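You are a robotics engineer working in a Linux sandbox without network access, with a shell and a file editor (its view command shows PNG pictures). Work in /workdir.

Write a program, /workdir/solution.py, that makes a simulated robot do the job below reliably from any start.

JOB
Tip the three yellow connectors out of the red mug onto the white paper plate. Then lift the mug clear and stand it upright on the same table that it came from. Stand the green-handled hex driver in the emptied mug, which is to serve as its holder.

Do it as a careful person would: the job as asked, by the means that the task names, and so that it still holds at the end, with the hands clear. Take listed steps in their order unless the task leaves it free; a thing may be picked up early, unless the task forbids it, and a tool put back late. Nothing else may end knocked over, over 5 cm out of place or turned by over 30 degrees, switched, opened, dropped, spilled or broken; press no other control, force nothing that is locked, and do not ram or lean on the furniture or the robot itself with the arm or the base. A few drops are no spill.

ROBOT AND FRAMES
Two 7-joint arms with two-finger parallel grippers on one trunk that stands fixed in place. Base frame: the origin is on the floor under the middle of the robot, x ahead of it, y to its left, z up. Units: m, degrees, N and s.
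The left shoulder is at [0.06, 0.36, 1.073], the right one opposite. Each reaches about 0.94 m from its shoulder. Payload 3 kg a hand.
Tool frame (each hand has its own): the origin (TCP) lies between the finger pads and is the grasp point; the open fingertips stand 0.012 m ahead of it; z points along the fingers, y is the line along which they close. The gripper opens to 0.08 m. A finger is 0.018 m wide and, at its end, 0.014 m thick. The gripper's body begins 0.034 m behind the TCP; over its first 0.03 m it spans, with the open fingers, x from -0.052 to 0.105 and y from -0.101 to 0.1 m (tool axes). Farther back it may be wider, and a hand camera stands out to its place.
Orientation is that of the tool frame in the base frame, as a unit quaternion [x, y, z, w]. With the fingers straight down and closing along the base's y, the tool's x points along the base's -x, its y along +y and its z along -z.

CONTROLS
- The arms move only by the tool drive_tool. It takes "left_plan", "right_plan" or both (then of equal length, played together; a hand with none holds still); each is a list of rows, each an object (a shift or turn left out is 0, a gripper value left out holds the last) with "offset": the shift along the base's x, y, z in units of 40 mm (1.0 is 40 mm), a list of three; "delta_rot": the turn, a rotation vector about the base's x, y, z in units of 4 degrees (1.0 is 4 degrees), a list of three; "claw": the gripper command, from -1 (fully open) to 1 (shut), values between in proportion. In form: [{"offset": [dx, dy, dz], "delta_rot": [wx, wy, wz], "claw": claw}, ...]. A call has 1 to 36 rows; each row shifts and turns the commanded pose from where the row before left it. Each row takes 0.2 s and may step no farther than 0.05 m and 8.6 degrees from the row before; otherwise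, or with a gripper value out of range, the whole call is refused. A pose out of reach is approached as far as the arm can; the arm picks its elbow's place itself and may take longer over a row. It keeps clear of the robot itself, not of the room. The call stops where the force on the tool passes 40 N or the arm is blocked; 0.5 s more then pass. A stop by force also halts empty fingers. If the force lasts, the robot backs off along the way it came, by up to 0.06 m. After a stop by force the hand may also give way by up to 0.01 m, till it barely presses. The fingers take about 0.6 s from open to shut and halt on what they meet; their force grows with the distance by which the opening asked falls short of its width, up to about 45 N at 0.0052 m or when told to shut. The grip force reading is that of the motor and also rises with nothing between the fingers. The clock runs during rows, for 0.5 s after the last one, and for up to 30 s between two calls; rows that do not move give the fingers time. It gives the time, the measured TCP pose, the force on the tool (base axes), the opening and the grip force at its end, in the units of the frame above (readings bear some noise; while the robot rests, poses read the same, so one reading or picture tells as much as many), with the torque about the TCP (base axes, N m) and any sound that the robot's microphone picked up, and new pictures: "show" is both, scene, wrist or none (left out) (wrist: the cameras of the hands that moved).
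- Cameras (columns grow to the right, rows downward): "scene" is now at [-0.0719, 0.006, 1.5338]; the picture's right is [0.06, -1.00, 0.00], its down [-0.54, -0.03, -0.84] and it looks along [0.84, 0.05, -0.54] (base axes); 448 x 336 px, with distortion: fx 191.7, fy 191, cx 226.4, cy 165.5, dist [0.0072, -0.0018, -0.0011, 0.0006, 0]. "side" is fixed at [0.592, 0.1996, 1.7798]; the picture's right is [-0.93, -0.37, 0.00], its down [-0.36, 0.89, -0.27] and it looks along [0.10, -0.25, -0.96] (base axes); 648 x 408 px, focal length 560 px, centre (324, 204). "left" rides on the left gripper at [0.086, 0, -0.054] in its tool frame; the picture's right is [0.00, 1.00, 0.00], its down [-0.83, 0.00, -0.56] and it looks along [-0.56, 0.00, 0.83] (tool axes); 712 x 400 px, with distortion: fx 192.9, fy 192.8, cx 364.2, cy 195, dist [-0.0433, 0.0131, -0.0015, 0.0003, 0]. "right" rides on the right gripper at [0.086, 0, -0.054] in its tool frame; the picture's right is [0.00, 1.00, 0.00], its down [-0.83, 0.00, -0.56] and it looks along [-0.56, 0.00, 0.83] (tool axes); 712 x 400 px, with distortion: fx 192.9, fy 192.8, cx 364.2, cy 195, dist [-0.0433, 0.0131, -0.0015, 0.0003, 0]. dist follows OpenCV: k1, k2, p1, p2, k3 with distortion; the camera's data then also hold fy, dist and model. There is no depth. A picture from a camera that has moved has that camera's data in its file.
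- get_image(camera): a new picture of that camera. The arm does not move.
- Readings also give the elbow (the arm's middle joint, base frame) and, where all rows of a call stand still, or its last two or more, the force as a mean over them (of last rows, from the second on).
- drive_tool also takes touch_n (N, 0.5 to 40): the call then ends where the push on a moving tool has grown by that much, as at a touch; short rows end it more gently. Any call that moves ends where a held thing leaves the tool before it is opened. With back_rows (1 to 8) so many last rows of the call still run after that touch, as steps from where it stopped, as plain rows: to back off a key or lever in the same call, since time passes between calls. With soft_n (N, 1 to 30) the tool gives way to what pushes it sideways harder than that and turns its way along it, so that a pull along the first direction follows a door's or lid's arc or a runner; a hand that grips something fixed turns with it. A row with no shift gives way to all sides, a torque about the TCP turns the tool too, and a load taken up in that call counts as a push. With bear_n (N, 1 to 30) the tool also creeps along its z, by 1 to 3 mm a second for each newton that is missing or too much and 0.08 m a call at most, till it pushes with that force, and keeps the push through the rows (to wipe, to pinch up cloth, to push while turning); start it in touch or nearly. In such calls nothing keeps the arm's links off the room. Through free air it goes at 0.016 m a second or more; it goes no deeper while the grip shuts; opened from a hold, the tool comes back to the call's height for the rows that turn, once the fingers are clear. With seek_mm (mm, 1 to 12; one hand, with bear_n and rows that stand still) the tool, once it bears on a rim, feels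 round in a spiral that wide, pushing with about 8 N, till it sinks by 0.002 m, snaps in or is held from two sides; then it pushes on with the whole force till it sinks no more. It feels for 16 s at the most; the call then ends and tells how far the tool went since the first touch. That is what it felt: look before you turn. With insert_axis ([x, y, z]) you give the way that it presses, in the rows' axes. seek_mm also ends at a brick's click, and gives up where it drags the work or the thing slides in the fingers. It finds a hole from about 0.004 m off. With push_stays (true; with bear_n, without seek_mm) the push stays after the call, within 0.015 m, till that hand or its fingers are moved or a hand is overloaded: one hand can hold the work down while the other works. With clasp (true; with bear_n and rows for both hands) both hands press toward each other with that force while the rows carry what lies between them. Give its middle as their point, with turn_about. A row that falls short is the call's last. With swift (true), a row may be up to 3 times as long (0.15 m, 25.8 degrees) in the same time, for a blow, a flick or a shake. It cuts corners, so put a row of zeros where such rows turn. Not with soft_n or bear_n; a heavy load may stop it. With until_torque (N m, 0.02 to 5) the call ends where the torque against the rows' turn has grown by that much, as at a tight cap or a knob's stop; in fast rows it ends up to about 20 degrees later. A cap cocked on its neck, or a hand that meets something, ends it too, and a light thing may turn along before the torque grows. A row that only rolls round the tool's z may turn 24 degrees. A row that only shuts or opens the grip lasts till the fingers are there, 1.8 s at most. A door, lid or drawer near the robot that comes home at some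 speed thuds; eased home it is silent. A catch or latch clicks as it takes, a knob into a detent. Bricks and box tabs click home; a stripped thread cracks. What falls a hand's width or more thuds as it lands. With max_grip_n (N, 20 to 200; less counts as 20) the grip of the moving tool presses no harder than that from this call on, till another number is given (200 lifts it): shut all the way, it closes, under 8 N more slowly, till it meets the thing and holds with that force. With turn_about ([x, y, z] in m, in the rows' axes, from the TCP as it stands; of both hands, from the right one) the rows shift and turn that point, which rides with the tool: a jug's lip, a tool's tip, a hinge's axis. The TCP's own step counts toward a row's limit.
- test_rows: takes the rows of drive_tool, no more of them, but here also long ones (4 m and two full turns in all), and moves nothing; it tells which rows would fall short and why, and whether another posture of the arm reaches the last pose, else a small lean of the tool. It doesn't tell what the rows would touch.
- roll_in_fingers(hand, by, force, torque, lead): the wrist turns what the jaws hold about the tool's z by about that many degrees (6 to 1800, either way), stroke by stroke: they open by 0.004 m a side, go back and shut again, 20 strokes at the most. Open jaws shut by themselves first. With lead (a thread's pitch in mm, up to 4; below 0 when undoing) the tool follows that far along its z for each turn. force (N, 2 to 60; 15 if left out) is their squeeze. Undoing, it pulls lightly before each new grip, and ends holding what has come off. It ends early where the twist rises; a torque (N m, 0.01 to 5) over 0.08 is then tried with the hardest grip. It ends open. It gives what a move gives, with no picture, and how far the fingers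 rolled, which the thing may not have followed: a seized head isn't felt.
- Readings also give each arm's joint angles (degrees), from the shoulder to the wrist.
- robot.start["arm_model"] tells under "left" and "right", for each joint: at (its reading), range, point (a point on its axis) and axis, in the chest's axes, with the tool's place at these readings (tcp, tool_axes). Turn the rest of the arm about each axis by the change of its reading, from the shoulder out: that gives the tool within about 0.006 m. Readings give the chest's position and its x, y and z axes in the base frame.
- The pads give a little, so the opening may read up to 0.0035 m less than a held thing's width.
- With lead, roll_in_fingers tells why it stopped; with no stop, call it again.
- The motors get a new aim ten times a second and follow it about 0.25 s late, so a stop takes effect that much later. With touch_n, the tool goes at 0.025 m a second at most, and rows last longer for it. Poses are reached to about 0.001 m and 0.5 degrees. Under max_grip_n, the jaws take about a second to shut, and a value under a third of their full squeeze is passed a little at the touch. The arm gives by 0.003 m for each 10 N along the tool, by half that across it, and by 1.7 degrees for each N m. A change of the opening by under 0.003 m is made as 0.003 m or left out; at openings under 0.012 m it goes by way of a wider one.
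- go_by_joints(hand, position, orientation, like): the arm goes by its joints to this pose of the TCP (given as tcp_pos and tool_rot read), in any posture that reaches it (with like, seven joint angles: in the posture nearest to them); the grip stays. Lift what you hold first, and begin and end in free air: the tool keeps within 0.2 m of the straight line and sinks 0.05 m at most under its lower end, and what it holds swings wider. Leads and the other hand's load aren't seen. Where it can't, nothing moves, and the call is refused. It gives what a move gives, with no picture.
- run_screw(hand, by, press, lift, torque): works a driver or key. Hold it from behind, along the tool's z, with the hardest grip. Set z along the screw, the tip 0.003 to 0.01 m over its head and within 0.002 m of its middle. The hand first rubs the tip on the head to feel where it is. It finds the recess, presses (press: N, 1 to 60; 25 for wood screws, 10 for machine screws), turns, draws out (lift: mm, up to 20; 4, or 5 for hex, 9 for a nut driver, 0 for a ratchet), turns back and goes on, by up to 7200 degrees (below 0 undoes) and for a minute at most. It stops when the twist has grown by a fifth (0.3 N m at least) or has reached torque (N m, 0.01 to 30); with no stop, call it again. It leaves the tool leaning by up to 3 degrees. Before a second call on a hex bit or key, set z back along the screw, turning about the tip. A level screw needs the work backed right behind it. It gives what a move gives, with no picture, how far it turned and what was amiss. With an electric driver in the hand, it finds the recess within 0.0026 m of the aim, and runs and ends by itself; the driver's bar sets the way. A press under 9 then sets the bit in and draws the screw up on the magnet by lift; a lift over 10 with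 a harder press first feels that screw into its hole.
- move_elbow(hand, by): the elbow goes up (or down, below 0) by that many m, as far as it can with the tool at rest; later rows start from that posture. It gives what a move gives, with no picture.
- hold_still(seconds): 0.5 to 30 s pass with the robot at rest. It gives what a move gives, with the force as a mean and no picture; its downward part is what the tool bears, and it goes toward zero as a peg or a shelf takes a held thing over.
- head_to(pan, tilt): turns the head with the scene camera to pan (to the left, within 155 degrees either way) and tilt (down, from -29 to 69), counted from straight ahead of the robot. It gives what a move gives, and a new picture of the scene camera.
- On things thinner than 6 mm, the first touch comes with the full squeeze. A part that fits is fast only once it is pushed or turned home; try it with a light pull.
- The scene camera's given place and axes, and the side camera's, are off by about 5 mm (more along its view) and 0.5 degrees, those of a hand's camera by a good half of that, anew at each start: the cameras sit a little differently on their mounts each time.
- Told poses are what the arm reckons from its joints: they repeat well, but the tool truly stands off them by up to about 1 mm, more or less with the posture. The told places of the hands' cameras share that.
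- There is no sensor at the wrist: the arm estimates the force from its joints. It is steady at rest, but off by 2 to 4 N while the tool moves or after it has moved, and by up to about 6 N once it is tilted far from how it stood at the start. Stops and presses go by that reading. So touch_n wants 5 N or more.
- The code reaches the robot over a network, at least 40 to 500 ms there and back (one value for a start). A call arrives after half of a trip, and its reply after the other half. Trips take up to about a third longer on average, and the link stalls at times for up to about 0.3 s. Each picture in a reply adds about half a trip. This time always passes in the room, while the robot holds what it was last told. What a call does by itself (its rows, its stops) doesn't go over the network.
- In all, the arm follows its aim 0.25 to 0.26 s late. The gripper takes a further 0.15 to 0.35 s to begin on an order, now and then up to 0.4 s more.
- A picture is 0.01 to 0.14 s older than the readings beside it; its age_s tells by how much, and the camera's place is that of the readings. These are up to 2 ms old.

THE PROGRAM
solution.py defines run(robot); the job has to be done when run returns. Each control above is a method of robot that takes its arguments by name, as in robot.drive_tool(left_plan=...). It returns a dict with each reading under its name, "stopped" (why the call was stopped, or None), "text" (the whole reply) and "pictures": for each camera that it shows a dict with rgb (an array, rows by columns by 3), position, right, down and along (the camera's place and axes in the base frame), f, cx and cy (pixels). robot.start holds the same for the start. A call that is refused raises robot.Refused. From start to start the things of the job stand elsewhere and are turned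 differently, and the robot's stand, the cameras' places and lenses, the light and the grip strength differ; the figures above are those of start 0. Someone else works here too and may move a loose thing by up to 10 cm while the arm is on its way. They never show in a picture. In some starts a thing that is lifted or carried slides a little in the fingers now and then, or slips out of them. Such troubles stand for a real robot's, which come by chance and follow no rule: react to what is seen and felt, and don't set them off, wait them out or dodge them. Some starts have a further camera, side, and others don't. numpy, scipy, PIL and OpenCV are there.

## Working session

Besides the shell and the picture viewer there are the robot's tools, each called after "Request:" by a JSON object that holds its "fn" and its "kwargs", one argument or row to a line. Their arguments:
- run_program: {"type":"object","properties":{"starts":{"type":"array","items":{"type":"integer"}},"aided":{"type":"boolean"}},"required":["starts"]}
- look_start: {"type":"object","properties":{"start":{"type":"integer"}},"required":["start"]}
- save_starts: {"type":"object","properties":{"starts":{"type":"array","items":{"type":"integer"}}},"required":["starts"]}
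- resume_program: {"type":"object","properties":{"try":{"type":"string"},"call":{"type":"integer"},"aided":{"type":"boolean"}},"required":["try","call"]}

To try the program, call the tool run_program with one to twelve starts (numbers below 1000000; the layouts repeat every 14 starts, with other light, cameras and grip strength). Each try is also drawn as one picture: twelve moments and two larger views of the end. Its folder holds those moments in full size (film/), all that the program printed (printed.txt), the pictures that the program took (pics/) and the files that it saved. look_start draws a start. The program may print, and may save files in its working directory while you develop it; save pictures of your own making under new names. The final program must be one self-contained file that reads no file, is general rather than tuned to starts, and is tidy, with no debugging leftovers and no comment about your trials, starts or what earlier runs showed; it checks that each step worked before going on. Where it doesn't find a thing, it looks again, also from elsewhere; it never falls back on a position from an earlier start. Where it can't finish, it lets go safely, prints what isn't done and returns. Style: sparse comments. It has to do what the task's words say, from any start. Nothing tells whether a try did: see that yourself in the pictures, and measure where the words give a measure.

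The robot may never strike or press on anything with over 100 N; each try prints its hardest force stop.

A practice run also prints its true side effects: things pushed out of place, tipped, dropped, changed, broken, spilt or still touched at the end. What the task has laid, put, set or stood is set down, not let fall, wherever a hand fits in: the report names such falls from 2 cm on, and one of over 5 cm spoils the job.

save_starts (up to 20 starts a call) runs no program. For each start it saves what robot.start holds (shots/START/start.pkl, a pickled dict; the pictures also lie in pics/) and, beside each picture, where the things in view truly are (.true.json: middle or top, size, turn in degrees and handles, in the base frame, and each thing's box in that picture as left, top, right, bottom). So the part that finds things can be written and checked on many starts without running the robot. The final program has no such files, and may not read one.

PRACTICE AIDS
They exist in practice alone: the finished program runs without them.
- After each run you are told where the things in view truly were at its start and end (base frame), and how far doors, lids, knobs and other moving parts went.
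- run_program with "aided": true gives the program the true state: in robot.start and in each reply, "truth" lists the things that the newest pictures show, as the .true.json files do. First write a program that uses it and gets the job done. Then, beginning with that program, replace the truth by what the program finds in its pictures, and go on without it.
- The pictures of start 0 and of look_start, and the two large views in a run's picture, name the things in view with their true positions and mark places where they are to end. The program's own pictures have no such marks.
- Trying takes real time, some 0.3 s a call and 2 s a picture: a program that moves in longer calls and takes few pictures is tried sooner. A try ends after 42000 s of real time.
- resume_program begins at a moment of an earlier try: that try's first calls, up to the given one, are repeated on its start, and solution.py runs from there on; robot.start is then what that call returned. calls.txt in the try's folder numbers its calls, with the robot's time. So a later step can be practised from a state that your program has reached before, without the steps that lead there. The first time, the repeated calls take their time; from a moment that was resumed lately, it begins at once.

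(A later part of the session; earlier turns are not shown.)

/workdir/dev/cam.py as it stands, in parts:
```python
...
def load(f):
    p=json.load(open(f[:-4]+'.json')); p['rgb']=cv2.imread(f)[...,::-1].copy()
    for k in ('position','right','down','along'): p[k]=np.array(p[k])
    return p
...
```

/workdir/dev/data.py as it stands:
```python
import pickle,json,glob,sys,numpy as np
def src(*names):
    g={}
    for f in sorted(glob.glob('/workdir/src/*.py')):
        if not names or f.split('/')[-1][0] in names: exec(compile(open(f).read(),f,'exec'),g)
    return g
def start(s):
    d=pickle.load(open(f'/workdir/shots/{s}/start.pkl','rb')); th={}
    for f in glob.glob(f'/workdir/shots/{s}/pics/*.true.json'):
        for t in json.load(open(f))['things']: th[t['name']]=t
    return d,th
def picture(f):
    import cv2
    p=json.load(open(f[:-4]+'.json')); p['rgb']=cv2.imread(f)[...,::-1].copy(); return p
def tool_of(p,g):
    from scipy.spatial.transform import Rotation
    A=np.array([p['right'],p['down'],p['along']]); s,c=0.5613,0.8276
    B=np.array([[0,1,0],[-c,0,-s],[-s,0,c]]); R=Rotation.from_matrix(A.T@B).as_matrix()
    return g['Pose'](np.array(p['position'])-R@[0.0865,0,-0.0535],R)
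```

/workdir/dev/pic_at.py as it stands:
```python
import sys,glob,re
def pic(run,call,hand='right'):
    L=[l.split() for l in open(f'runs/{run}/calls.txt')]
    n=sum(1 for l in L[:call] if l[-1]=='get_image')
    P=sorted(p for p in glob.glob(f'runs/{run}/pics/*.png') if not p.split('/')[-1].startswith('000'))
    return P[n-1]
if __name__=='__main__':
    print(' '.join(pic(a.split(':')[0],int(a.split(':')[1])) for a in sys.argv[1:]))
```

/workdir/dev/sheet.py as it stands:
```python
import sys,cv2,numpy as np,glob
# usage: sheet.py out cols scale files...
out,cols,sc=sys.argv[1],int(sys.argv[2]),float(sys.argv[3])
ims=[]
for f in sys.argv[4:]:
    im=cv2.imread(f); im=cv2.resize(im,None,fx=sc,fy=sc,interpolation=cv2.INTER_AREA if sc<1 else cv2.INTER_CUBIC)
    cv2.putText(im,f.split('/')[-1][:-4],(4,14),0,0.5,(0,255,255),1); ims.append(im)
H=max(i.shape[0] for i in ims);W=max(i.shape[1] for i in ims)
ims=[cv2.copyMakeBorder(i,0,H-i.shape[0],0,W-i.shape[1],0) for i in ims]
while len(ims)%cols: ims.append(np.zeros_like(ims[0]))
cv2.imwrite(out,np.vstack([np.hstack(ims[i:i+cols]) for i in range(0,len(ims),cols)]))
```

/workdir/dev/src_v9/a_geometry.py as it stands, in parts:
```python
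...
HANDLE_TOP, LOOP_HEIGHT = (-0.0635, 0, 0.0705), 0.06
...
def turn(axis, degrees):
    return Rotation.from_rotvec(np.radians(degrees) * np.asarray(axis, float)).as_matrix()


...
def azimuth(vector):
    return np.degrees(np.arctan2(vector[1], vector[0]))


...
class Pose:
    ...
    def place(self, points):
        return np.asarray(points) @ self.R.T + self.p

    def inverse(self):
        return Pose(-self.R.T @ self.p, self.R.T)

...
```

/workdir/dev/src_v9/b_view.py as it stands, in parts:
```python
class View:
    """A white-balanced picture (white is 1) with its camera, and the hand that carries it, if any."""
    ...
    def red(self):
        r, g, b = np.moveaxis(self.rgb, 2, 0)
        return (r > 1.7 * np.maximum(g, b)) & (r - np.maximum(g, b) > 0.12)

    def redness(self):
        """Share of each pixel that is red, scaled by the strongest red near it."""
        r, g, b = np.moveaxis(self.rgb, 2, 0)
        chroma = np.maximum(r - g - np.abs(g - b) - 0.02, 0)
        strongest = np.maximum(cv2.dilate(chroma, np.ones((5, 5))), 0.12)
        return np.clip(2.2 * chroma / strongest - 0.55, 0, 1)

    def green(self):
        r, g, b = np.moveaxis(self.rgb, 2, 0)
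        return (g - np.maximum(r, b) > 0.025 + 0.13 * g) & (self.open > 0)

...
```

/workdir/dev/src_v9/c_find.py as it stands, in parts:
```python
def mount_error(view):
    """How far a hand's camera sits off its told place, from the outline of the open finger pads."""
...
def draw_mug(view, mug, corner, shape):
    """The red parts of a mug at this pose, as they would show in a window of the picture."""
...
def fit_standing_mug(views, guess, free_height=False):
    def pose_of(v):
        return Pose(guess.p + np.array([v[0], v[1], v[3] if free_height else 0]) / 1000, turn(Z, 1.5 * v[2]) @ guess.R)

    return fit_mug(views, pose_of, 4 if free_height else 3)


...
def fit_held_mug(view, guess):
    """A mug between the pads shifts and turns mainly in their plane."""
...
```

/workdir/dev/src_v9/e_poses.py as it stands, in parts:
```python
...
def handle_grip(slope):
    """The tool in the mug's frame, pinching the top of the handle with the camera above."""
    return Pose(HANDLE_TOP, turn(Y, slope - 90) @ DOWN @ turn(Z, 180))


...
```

View /workdir/runs/056_start244/film.png

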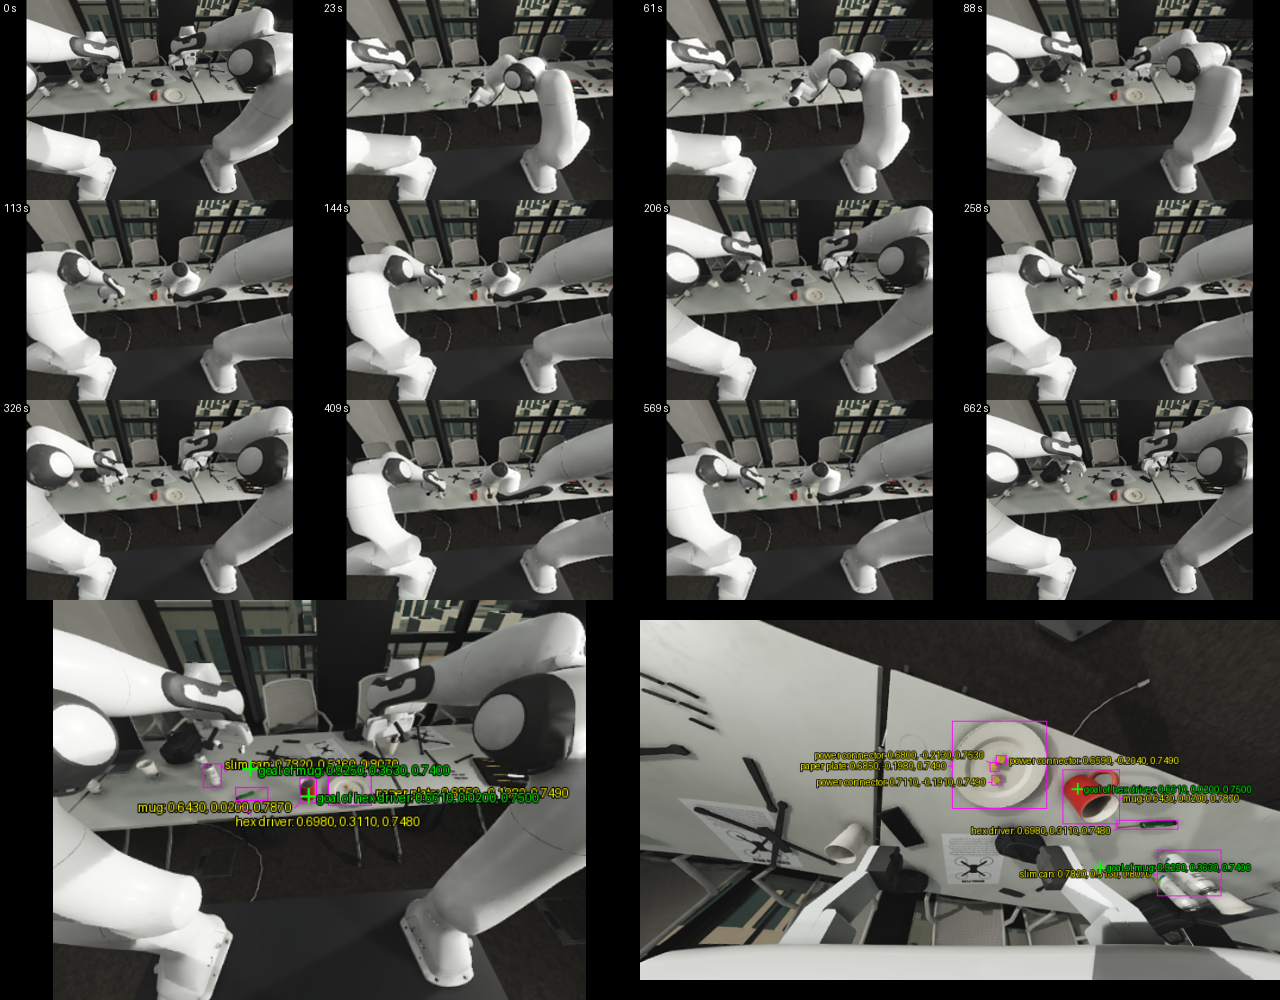

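```bash
cd /workdir && for s in 244 237 239; do echo == $s; awk '{printf "%s:%s:%s ", $1,$2,substr($4,1,1)}' runs/056_start$s/calls.txt | cut -c1-2600; echo; done
```

```text
== 244
1:0.5:g 2:0.8:g 3:5.0:d 4:5.2:t 5:6.5:d 6:12.6:d 7:12.8:g 8:14.0:d 9:15.7:d 10:15.8:g 11:17.6:d 12:17.8:g 13:19.9:d 14:20.0:g 15:21.2:d 16:21.4:g 17:23.0:d 18:24.5:d 19:24.6:g 20:28.5:d 21:28.6:g 22:33.0:d 23:33.2:g 24:36.7:d 25:36.9:g 26:38.9:d 27:39.1:g 28:42.1:d 29:42.3:g 30:45.5:d 31:45.6:g 32:47.1:d 33:47.3:g 34:50.9:d 35:51.0:g 36:54.5:d 37:54.7:g 38:57.1:d 39:57.3:g 40:60.9:d 41:61.1:g 42:62.8:d 43:65.3:d 44:66.6:d 45:68.7:d 46:74.6:d 47:77.0:d 48:78.3:d 49:78.5:g 50:78.8:g 51:82.1:d 52:82.3:g 53:85.3:d 54:88.1:d 55:88.3:g 56:88.7:g 57:89.0:g 58:92.2:d 59:93.1:d 60:95.8:d 61:95.9:g 62:99.6:d 63:99.8:g 64:101.2:t 65:104.1:d 66:105.6:d 67:107.3:d 68:107.5:g 69:108.5:d 70:111.0:d 71:111.2:g 72:113.4:d 73:113.6:g 74:115.1:d 75:115.3:g 76:118.0:d 77:119.5:d 78:121.8:d 79:128.1:d 80:128.2:g 81:129.7:d 82:129.9:g 83:136.7:d 84:140.8:d 85:142.1:d 86:144.2:d 87:146.9:d 88:149.3:d 89:150.6:d 90:150.8:g 91:151.1:g 92:152.3:d 93:155.0:d 94:155.1:g 95:158.8:d 96:159.0:g 97:161.0:t 98:163.9:d 99:165.2:d 100:166.8:d 101:167.0:g 102:168.0:d 103:170.5:d 104:170.7:g 105:172.9:d 106:173.1:g 107:174.7:d 108:174.9:g 109:177.7:d 110:179.2:d 111:180.7:d 112:186.9:d 113:187.1:g 114:193.7:d 115:197.8:d 116:199.1:d 117:201.2:d 118:203.8:d 119:206.3:d 120:207.6:d 121:207.8:g 122:208.1:g 123:209.2:d 124:211.9:d 125:212.1:g 126:215.7:d 127:215.9:g 128:217.7:t 129:220.6:d 130:222.1:d 131:223.9:d 132:224.1:g 133:225.2:d 134:227.7:d 135:227.8:g 136:230.0:d 137:230.2:g 138:231.8:d 139:231.9:g 140:234.5:d 141:235.8:d 142:237.3:d 143:243.6:d 144:243.8:g 145:250.3:d 146:254.6:d 147:256.0:d 148:258.1:d 149:260.8:d 150:263.3:d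 151:264.5:d 152:264.7:g 153:265.1:g 154:266.2:d 155:268.9:d 156:269.1:g 157:272.7:d 158:272.9:g 159:274.7:t 160:277.6:d 161:278.9:d 162:280.7:d 163:280.9:g 164:282.0:d 165:284.5:d 166:284.7:g 167:286.9:d 168:287.0:g 169:288.6:d 170:288.8:g 171:291.6:d 172:293.0:d 173:294.6:d 174:300.9:d 175:301.0:g 176:307.6:d 177:311.7:d 178:313.0:d 179:315.0:d 180:317.9:d 181:320.4:d 182:321.7:d 183:321.9:g 184:322.2:g 185:323.3:d 186:326.1:d 187:326.2:g 188:329.9:d 189:330.0:g 190:331.8:t 191:334.7:d 192:336.2:d 193:338.0:d 194:338.2:g 195:339.2:d 196:341.7:d 197:341.8:g 198:344.1:d 199:344.3:g 200:345.8:d 201:346.0:g 202:348.5:d 203:350.0:d 204:351.5:d 205:357.8:d 206:357.9:g 207:364.5:d 208:368.6:d 209:369.9:d 210:372.0:d 211:374.9:d 212:377.3:d 213:378.8:d 214:379.0:g 215:379.3:g 216:380.4:d 217:383.1:d 218:383.3:g 219:386.9:d 220:387.1:g 221:388.7:t 222:391.7:d 223:393.2:d 224:395.1:d 225:395.2:g 226:396.3:d 227:398.8:d 228:398.9:g 229:401.2:d 230:401.4:g 231:402.9:d 232:

== 237
1:0.4:g 2:0.7:g 3:5.6:d 4:5.8:t 5:7.2:d 6:13.3:d 7:13.5:g 8:14.7:d 9:16.4:d 10:16.5:g 11:18.1:d 12:18.3:g 13:20.5:d 14:20.6:g 15:21.8:d 16:21.9:g 17:23.5:d 18:25.0:d 19:25.1:g 20:28.9:d 21:29.0:g 22:33.2:d 23:33.4:g 24:36.9:d 25:37.1:g 26:39.3:d 27:39.5:g 28:42.5:d 29:42.6:g 30:45.9:d 31:46.0:g 32:47.4:d 33:47.6:g 34:51.0:d 35:51.1:g 36:54.7:d 37:54.9:g 38:57.3:d 39:57.5:g 40:61.1:d 41:61.2:g 42:62.9:d 43:65.3:d 44:66.6:d 45:68.7:d 46:74.5:d 47:76.8:d 48:78.1:d 49:78.2:g 50:78.5:g 51:81.8:d 52:82.0:g 53:85.0:d 54:86.8:d 55:87.0:g 56:87.4:g 57:87.7:g 58:89.8:d 59:90.7:d 60:93.0:d 61:93.1:g 62:96.8:d 63:96.9:g 64:98.8:t 65:101.7:d 66:102.9:d 67:106.5:d 68:106.7:g 69:107.7:d 70:110.2:d 71:110.3:g 72:112.6:d 73:112.8:g 74:114.4:d 75:114.5:g 76:117.1:d 77:118.3:d 78:119.8:d 79:123.9:d 80:124.1:g 81:125.5:d 82:125.7:g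 83:129.0:d 84:129.2:g 85:130.2:d 86:130.3:g 87:131.4:d 88:131.6:g 89:132.6:d 90:136.9:d 91:141.4:d 92:142.7:d 93:144.7:d 94:147.4:d 95:150.3:d 96:151.5:d 97:151.7:g 98:152.0:g 99:153.1:d 100:155.4:d 101:155.6:g 102:159.2:d 103:159.3:g 104:161.5:t 105:164.4:d 106:165.9:d 107:169.5:d 108:169.7:g 109:170.7:d 110:173.2:d 111:173.3:g 112:175.5:d 113:175.7:g 114:177.2:d 115:177.4:g 116:180.1:d 117:181.5:d 118:183.1:d 119:183.9:d 120:184.1:g 121:185.9:d 122:188.6:d 123:191.5:d 124:193.1:d 125:193.3:g 126:193.6:g 127:194.7:d 128:197.0:d 129:197.2:g 130:200.8:d 131:200.9:g 132:203.0:t 133:205.9:d 134:207.3:d 135:210.9:d 136:211.1:g 137:212.1:d 138:214.6:d 139:214.8:g 140:217.0:d 141:217.2:g 142:218.7:d 143:219.0:g 144:221.8:d 145:223.2:d 146:224.7:d 147:228.8:d 148:228.9:g 149:230.4:d 150:230.6:g 151:234.0:d 152:234.1:g 153:236.4:d 154:239.4:d 155:240.7:d 156:242.8:d 157:243.8:d 158:245.1:d 159:250.3:d 160:250.5:g 161:250.8:g 

== 239
1:0.5:g 2:1.0:g 3:6.5:d 4:6.8:t 5:8.4:d 6:14.7:d 7:15.0:g 8:16.4:d 9:18.2:d 10:18.4:g 11:20.3:d 12:20.6:g 13:22.9:d 14:23.1:g 15:24.4:d 16:24.7:g 17:26.4:d 18:28.1:d 19:29.1:d 20:29.4:g 21:31.4:d 22:37.2:d 23:39.5:d 24:41.1:d 25:41.4:g 26:41.9:g 27:44.8:d 28:45.0:t 29:46.4:d 30:52.4:d 31:52.6:g 32:54.0:d 33:55.8:d 34:56.1:g 35:57.8:d 36:58.1:g 37:60.4:d 38:60.7:g 39:62.0:d 40:62.3:g 41:64.0:d 42:65.6:d 43:65.9:g 44:69.7:d 45:70.0:g 46:71.9:g 47:76.0:d 48:76.3:g 49:79.3:d 50:82.0:d 51:83.4:d 52:85.6:d 53:91.8:d 54:94.1:d 55:95.5:d 56:95.8:g 57:96.3:g 58:99.3:d 59:99.6:t 60:101.1:d 61:106.9:d 62:107.2:g 63:108.6:d 64:110.4:d 65:110.6:g 66:112.6:d 67:112.9:g 68:115.1:d 69:115.3:g 70:116.6:d 71:116.9:g 72:118.6:d 73:120.2:d 74:120.4:g 75:124.5:d 76:124.7:g 77:129.2:d 78:129.4:g 79:133.1:d 80:133.4:g 81:135.6:d 82:135.9:g 83:139.1:d 84:139.3:g 85:142.7:d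 86:143.0:g 87:144.6:d 88:144.8:g 89:148.2:d 90:148.5:g 91:152.2:d 92:152.5:g 93:154.8:d 94:155.1:g 95:158.8:d 96:159.1:g 97:160.9:d 98:163.6:d 99:164.8:d 100:167.0:d 101:167.9:d 102:169.7:d 103:175.5:d 104:178.0:d 105:179.4:d 106:179.7:g 107:180.2:g 108:183.6:d 109:183.9:g 110:187.1:d 111:189.2:d 112:189.5:g 113:190.1:g 114:190.5:g 115:193.0:d 116:194.0:d 117:196.9:d 118:197.2:g 119:201.0:d 120:201.2:g 121:203.5:t 122:205.1:d 123:207.0:d 124:207.3:g 125:208.5:d 126:211.1:d 127:211.4:g 128:213.8:d 129:214.0:g 130:215.2:d 131:217.0:d 132:220.5:d 133:222.1:d 134:222.4:g 135:222.8:g 136:224.1:d 137:227.4:d 138:227.7:g 139:231.5:d 140:231.8:g 141:233.4:t 142:234.8:d 143:237.3:d 144:237.6:g 145:238.9:d 146:241.4:d 147:241.7:g 148:244.1:d 149:244.4:g 150:246.1:d 151:246.3:g 152:249.1:d 153:250.6:d 154:252.2:d 155:253.8:d 156:254.8:d 157:255.1:g 158:258.6:d 159:260.4:d 160:260.7:g 161:261.1:g 162:262.4:d 163:265.6:d 164:265.9:g 165:269.7:d 166:269.9:g 167:271.3:t 168:272.7:d 169:274.6:d 170:274.9:g 171:276.2:d 172:278.8:d 173:279.0:g 174:281.5:d 175:282.5:d 176:284.2:d 177:287.6:d 178:289.0:d 179:289.3:g 180:289.8:g 181:291.0:d 182:294.4:d 183:294.6:g 184:298.4:d 185:298.7:g 186:300.1:t 187:301.5:d 188:303.6:d 189:303.9:g 190:305.1:d 191:307.6:d 192:307.9:g 193:310.3:d 194:310.6:g 195:312.3:d 196:312.5:g 197:315.4:d 198:316.7:d 199:318.3:d 200:322.9:d 201:327.3:d 202:328.6:d 203:330.8:d 204:332.2:d 205:337.6:d 206:337.8:g 207:341.6:d 208:341.9:g 209:344.6:t 210:347.3:d 211:348.9:d 212:353.4:d 213:353.7:g 214:354.9:d 215:357.5:d 216:357.8:g 217:360.1:d 218:360.4:g 219:362.1:d 220:362.4:g 221:365.1:d 222:366.7:d 223:368.3:d 224:372.2:d 225:372.5:g 226:374.2:d 227:374.4:g 228:377.9:d 229:378.2:g 230:380.8:d 231:383.1:d 
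```

```bash
cd /workdir && python3 dev/sheet.py view/a.png 2 1 $(python3 dev/pic_at.py 056_start244:80 056_start244:82 056_start244:113 056_start244:144 056_start237:82 056_start237:84 056_start237:86 056_start237:88); cat > dev/t_244.py <<'E'
import sys; sys.path.insert(0,'dev')
from data import *; from pic_at import pic
g=src(); globals().update(g)
for c in (80,82,113,144,175):
    p=picture(pic('056_start244',c)); v=View(p,tool_of(p,g))
    m,ov=fit_standing_mug([v],Pose([0.661,0.02,0.74])); print(c,ov.round(3),m.p.round(4),azimuth(m.R[:,0]).round())
E
python3 dev/t_244.py
```

```text
80 0.786 [0.6578 0.0194 0.74  ] 2.0
82 0.773 [0.6584 0.0194 0.74  ] 2.0
113 0.755 [0.6572 0.019  0.74  ] 4.0
144 0.747 [0.6576 0.0188 0.74  ] 2.0
175 0.759 [0.6575 0.0189 0.74  ] 2.0
```

View /workdir/view/a.png

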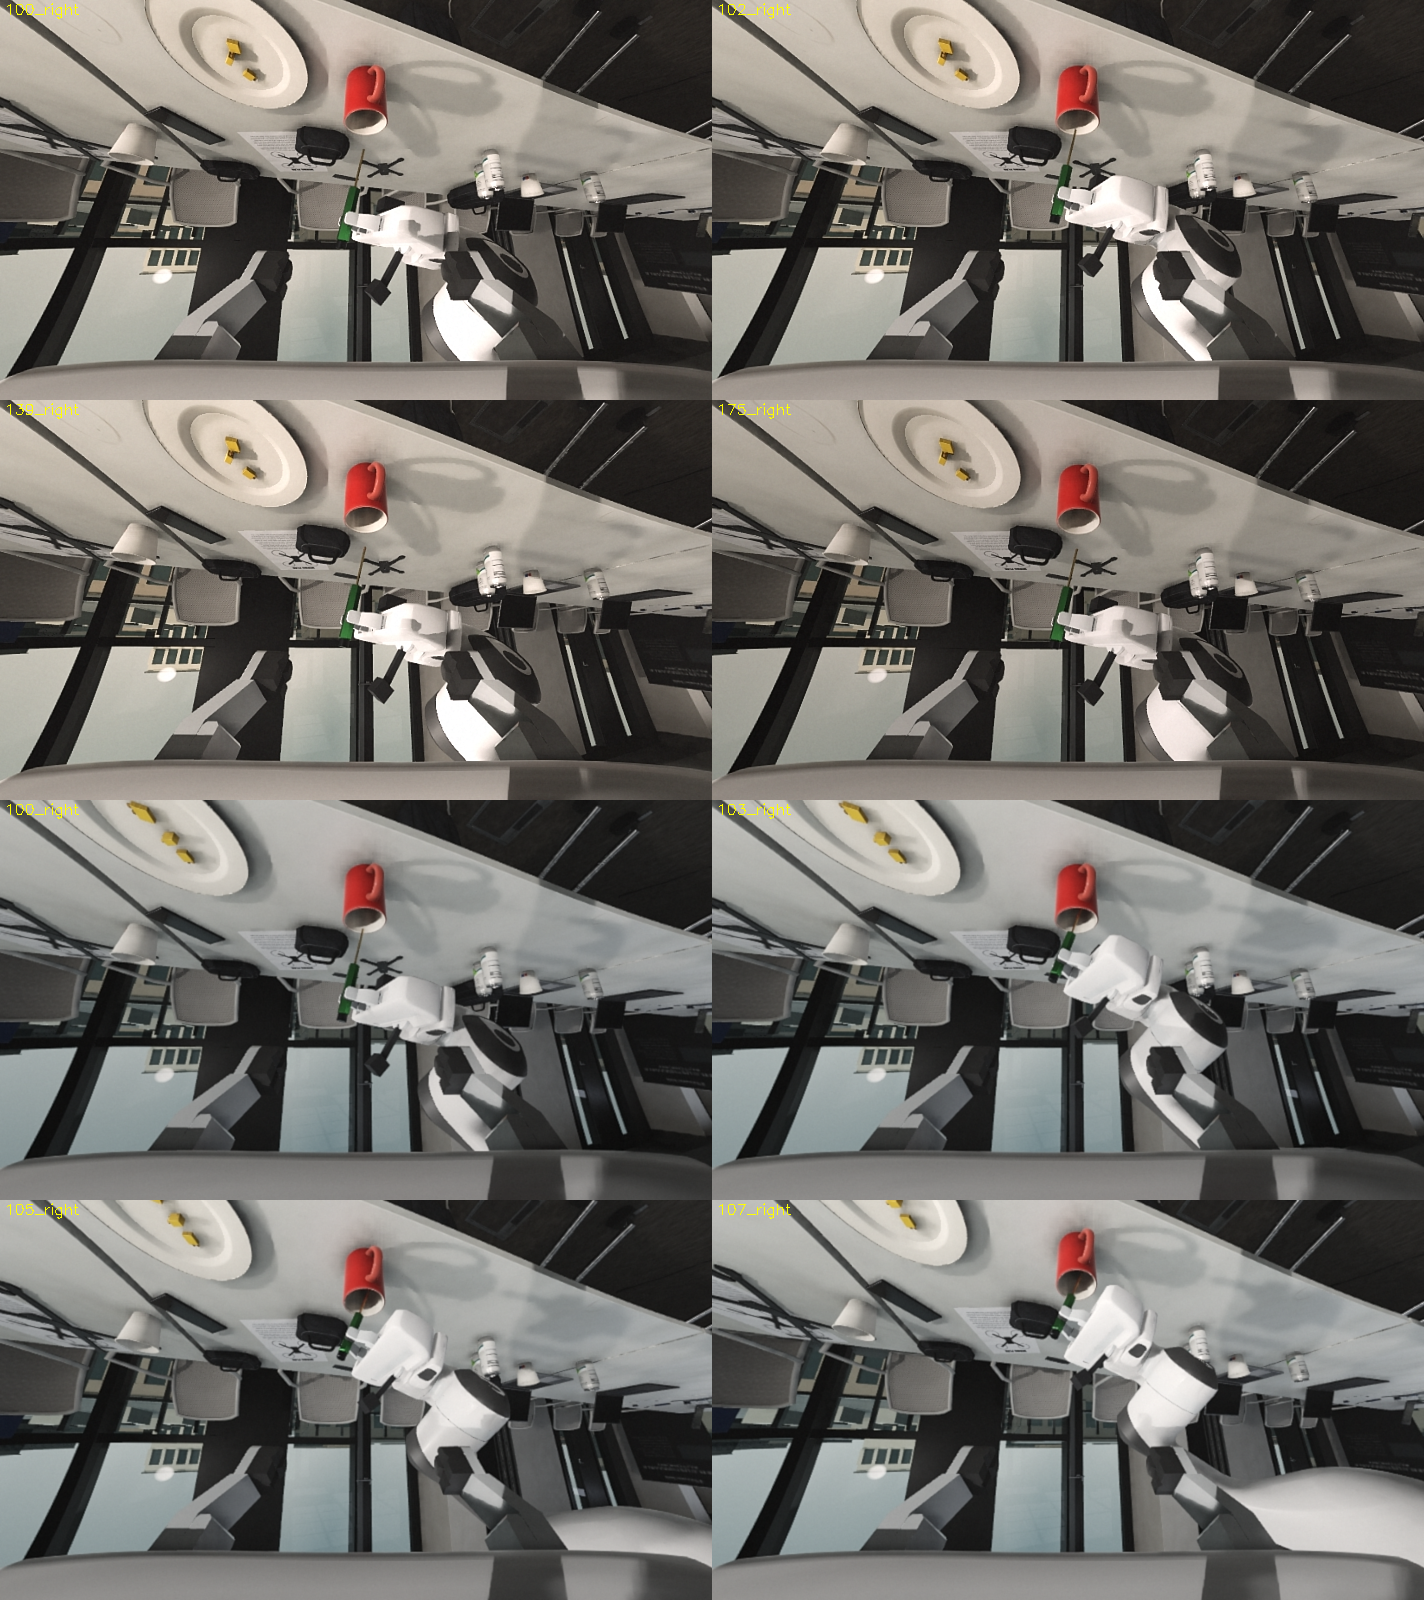

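```bash
cd /workdir && cat > /tmp/m.py <<'E'
import sys; sys.path.insert(0,'dev')
from data import *; from pic_at import pic
g=src(); globals().update(g)
rows=[]
for run,c in (('056_start244',113),('056_start237',82),('056_start237',84),('056_start237',86),('056_start237',88)):
    p=picture(pic(run,c)); v=View(p,tool_of(p,g))
    m,ov=fit_standing_mug([v],Pose([0.661,0.02,0.74]))
    d=draw_mug(v,m,np.zeros(2),v.grey.shape)
    cr=np.s_[30:250,320:420]
    ims=[p['rgb'][...,::-1],(np.dstack([d,d,v.redness()])*255).astype(np.uint8),np.dstack([v.green()*np.uint8(255)]*3)]
    rows.append(np.hstack([cv2.resize(i[cr],None,fx=2,fy=2,interpolation=0) for i in ims])); print(run,c,ov)
rows.append(rows[0]*0)
cv2.imwrite('view/a.png',np.vstack([np.hstack(rows[:3]),np.hstack(rows[3:])]))
E
python3 /tmp/m.py
```

```text
056_start244 113 0.7551479
056_start237 82 0.844477
056_start237 84 0.7773768
056_start237 86 0.7352385
056_start237 88 0.7257885
```

View /workdir/view/a.png

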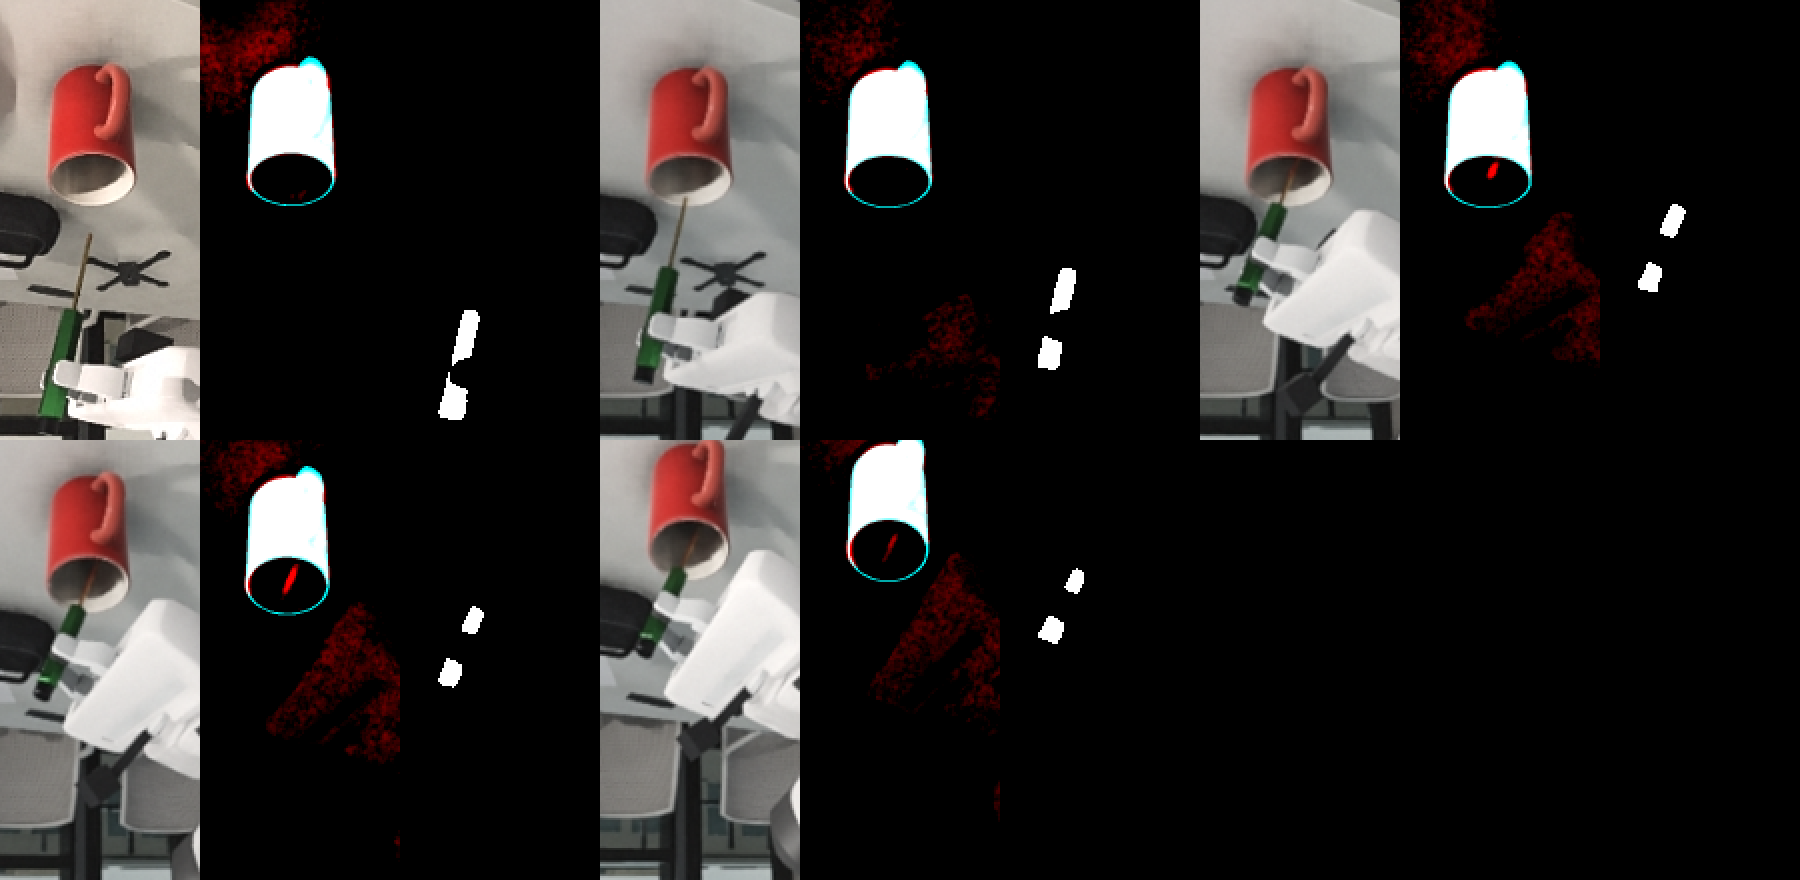

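```bash
cd /workdir && nproc && cat > dev/t_ins.py <<'E'
import sys; sys.path.insert(0,'dev')
from data import *
from multiprocessing import Pool
g=src(); globals().update(g)
def mk(k,floor):
    def redness(self):
        r, gg, b = np.moveaxis(self.rgb, 2, 0)
        chroma = np.maximum(r - gg - np.abs(gg - b) - 0.02 - k*gg, 0)
        strongest = np.maximum(cv2.dilate(chroma, np.ones((5, 5))), floor)
        return np.clip(2.2 * chroma / strongest - 0.55, 0, 1)
    return redness
VAR=[(0,0.12),(0.04,0.12),(0.07,0.12),(0,0.2)]
def one(f):
    cv2.setNumThreads(0)
    p=picture(f); tool=tool_of(p,g); v=View(p,tool)
    yaw=azimuth(v.axes[2]); tgt=v.eye+0.34*turn(Z,yaw)@turn(Y,25)@X
    out=[]
    for k in VAR:
        View.redness=mk(*k)
        m,ov=fit_standing_mug([v],Pose([tgt[0],tgt[1],0.74])); out.append((ov,m.p[0],m.p[1]))
    return f,out
F=[]
for j in sorted(glob.glob('runs/0[3-5]*/pics/*_right.json')):
    if int(j[5:8]) not in (39,40,41,45,47,52,54,55,56): continue
    p=json.load(open(j)); t=tool_of(p,g)
    if abs(t.R[2,2]+0.755)<0.01 and abs(p['position'][2]-1.054)<0.008: F.append(j[:-5]+'.png')
print(len(F))
with Pool(8) as P: R=P.map(one,F)
pickle.dump(R,open('/tmp/ins.pkl','wb'))
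A=np.array([o for f,o in R])
for i,k in enumerate(VAR): print(k,np.percentile(A[:,i,0],[0,1,5,25,50,75]).round(3),'shift mm',(np.abs(A[:,i,1:]-A[:,0,1:]).max()*1000).round(1))
for i in np.argsort(A[:,2,0])[:10]: print(R[i][0],A[i,:,0].round(2))
E
time python3 dev/t_ins.py
```

```text
2
413
(0, 0.12) [0.739 0.755 0.841 0.888 0.904 0.91 ] shift mm 0.0
(0.04, 0.12) [0.873 0.879 0.884 0.894 0.9   0.907] shift mm 1.2
(0.07, 0.12) [0.867 0.87  0.876 0.887 0.894 0.901] shift mm 1.4
(0, 0.2) [0.883 0.888 0.895 0.902 0.907 0.911] shift mm 1.0
runs/040_start178/pics/103_right.png [0.89 0.87 0.87 0.88]
runs/052_start214/pics/134_right.png [0.89 0.88 0.87 0.88]
runs/040_start178/pics/101_right.png [0.89 0.87 0.87 0.89]
runs/040_start176/pics/128_right.png [0.89 0.88 0.87 0.89]
runs/040_start178/pics/099_right.png [0.89 0.88 0.87 0.89]
runs/040_start176/pics/123_right.png [0.89 0.88 0.87 0.89]
runs/040_start176/pics/126_right.png [0.89 0.88 0.87 0.89]
runs/052_start214/pics/131_right.png [0.88 0.88 0.87 0.89]
runs/055_start214/pics/191_right.png [0.89 0.88 0.87 0.89]
runs/052_start214/pics/145_right.png [0.88 0.88 0.87 0.89]
real	0m51.580s
user	1m35.198s
sys	0m2.048s
```

```bash
cd /workdir && cat > dev/t_red.py <<'E'
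import sys,os; sys.path.insert(0,'dev')
from data import *; from pic_at import pic
from multiprocessing import Pool
g=src(); globals().update(g)
def mk(k,floor):
    def redness(self):
        r, gg, b = np.moveaxis(self.rgb, 2, 0)
        chroma = np.maximum(r - gg - np.abs(gg - b) - 0.02 - k*gg, 0)
        strongest = np.maximum(cv2.dilate(chroma, np.ones((5, 5))), floor)
        return np.clip(2.2 * chroma / strongest - 0.55, 0, 1)
    return redness
VAR=[(0,0.12),(0.04,0.12),(0,0.2),(0.025,0.15)]
MUG={0:(.711,.07),1:(.661,-.03),2:(.661,.02),3:(.661,.07),4:(.661,.02),5:(.661,-.03),6:(.661,.02),7:(.661,.02),8:(.661,.02),9:(.661,.07),10:(.711,.07),11:(.661,.02),12:(.661,-.03),13:(.661,.02)}
def view(run,c,op):
    p=picture(pic(run,c)); t=tool_of(p,g)
    p0=picture(f"runs/{run}/pics/000_{'left' if 'left' in pic(run,c) else 'right'}.png")
    return View(p,t,op,mount_error(View(p0,tool_of(p0,g))))
def one(run):
    cv2.setNumThreads(0); s=int(run.split('start')[1]); mug=Pose(MUG[s%14]+(0.74,))
    V={c:view(run,c,0.08 if c<3 else 0.04 if c<17 else 0.014) for c in (1,2,7,16,19,23,25,31,37)}
    out=[]
    for k in VAR:
        View.redness=mk(*k); row=[]
        m,ov=fit_standing_mug([V[1],V[2]],mug,True); row.append((ov,*(m.p-mug.p)))
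        for c in (7,16): m,ov=fit_standing_mug([V[c]],mug,True); row.append((ov,*(m.place(HANDLE_TOP)-mug.place(HANDLE_TOP))))
        h=handle_grip(33).inverse()
        for c in (19,23,25,31,37): h,ov=fit_held_mug(V[c],h); row.append((ov,*(h.inverse().p-HANDLE_TOP)))
        out.append(row)
    return out
runs=[os.path.basename(d) for d in sorted(glob.glob('runs/05[246]_*'))]
runs=[r for r in runs if all(open(f'runs/{r}/calls.txt').readlines()[c-1].split()[-1]=='get_image' for c in (7,16,19,21,23,25,31,37))]
print(len(runs))
with Pool(2) as P: A=np.array(P.map(one,runs))
pickle.dump((runs,A),open('/tmp/red.pkl','wb'))
for j,n in enumerate('survey far near h19 h23 h25 h31 h37'.split()):
    for i,k in enumerate(VAR): print(n,k,np.percentile(A[:,i,j,0],[0,10,50]).round(2),'mean',(A[:,i,j,1:].mean(0)*1000).round(1),'sd',(A[:,i,j,1:].std(0)*1000).round(1))
E
time python3 dev/t_red.py
```

```text
32
Still running in the background as job /tmp/bash_jobs.1000/2138708e5bd1 (pid 16293).
```

```bash
cat /tmp/bash_jobs.1000/2138708e5bd1/stdout
```

```text
32
survey (0, 0.12) [0.77 0.83 0.85] mean [-0.9 -1.2  0.1] sd [1.1 1.4 1.8]
survey (0.04, 0.12) [0.77 0.81 0.84] mean [-0.7 -1.2 -0.2] sd [1.2 1.4 1.7]
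survey (0, 0.2) [0.78 0.82 0.85] mean [-0.9 -1.3  0.1] sd [1.1 1.3 1.6]
survey (0.025, 0.15) [0.77 0.82 0.84] mean [-0.8 -1.2 -0.2] sd [1.2 1.3 1.6]
far (0, 0.12) [0.84 0.85 0.86] mean [-0.7 -0.4 -2.7] sd [1.  0.8 1.1]
far (0.04, 0.12) [0.84 0.84 0.85] mean [ 0.6 -0.4 -5. ] sd [1.  0.8 1.2]
far (0, 0.2) [0.84 0.85 0.86] mean [ 0.  -0.4 -3.9] sd [1.  0.8 1.2]
far (0.025, 0.15) [0.84 0.85 0.85] mean [ 0.3 -0.4 -4.5] sd [1.  0.8 1. ]
near (0, 0.12) [0.79 0.81 0.83] mean [-2.  -0.2  0.1] sd [0.5 0.6 0.5]
near (0.04, 0.12) [0.68 0.74 0.78] mean [-1.8 -0.2 -0.8] sd [0.5 0.6 1.3]
near (0, 0.2) [0.68 0.7  0.77] mean [-1.7 -0.2 -1. ] sd [0.6 0.6 1.4]
near (0.025, 0.15) [0.69 0.72 0.77] mean [-1.8 -0.2 -0.9] sd [0.6 0.6 1.3]
h19 (0, 0.12) [0.82 0.84 0.85] mean [-1.  -0.7  1.5] sd [0.6 0.7 0.7]
h19 (0.04, 0.12) [0.74 0.79 0.81] mean [-1.3 -0.6  2.5] sd [0.7 0.8 0.6]
h19 (0, 0.2) [0.73 0.75 0.78] mean [-1.5 -0.3  2.8] sd [0.7 1.3 0.8]
h19 (0.025, 0.15) [0.74 0.78 0.8 ] mean [-1.4 -0.6  2.5] sd [0.7 1.  0.6]
h23 (0, 0.12) [0.67 0.7  0.76] mean [-1.6  0.   2.5] sd [0.8 0.5 1. ]
h23 (0.04, 0.12) [0.61 0.66 0.71] mean [-2.1 -0.   3.6] sd [0.8 0.5 1.2]
h23 (0, 0.2) [0.56 0.65 0.68] mean [-2.5  0.3  4.4] sd [1.  0.5 1.6]
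h23 (0.025, 0.15) [0.6  0.63 0.7 ] mean [-2.2 -0.1  3.8] sd [0.9 0.5 1.3]
h25 (0, 0.12) [0.83 0.84 0.86] mean [-1.   0.2  1.2] sd [0.8 1.  1. ]
h25 (0.04, 0.12) [0.8  0.82 0.84] mean [-1.  -0.1  1.4] sd [0.9 1.1 1.1]
h25 (0, 0.2) [0.8  0.81 0.83] mean [-1.   0.2  1.3] sd [0.9 1.3 1. ]
h25 (0.025, 0.15) [0.8  0.82 0.84] mean [-1.   0.3  1.4] sd [0.9 1.1 1. ]
h31 (0, 0.12) [0.66 0.74 0.79] mean [-1.   0.7  1.4] sd [0.8 2.3 1.3]
h31 (0.04, 0.12) [0.62 0.7  0.76] mean [-1.1 -0.2  1.6] sd [0.8 2.6 1.2]
h31 (0, 0.2) [0.5  0.67 0.73] mean [-0.9  0.9  1.6] sd [1.1 5.2 2. ]
h31 (0.025, 0.15) [0.57 0.7  0.75] mean [-1.   1.1  1.6] sd [0.9 3.2 1.6]
h37 (0, 0.12) [0.56 0.62 0.72] mean [-2.7  0.6  4.5] sd [1.3 1.1 2.4]
h37 (0.04, 0.12) [0.53 0.57 0.68] mean [-3.4  0.4  6.5] sd [1.3 1.  2.4]
h37 (0, 0.2) [0.47 0.5  0.6 ] mean [-4.7  1.4  9.5] sd [2.9 3.7 3.9]
h37 (0.025, 0.15) [0.51 0.55 0.65] mean [-3.7  0.6  7.6] sd [1.4 1.1 3.1]
```

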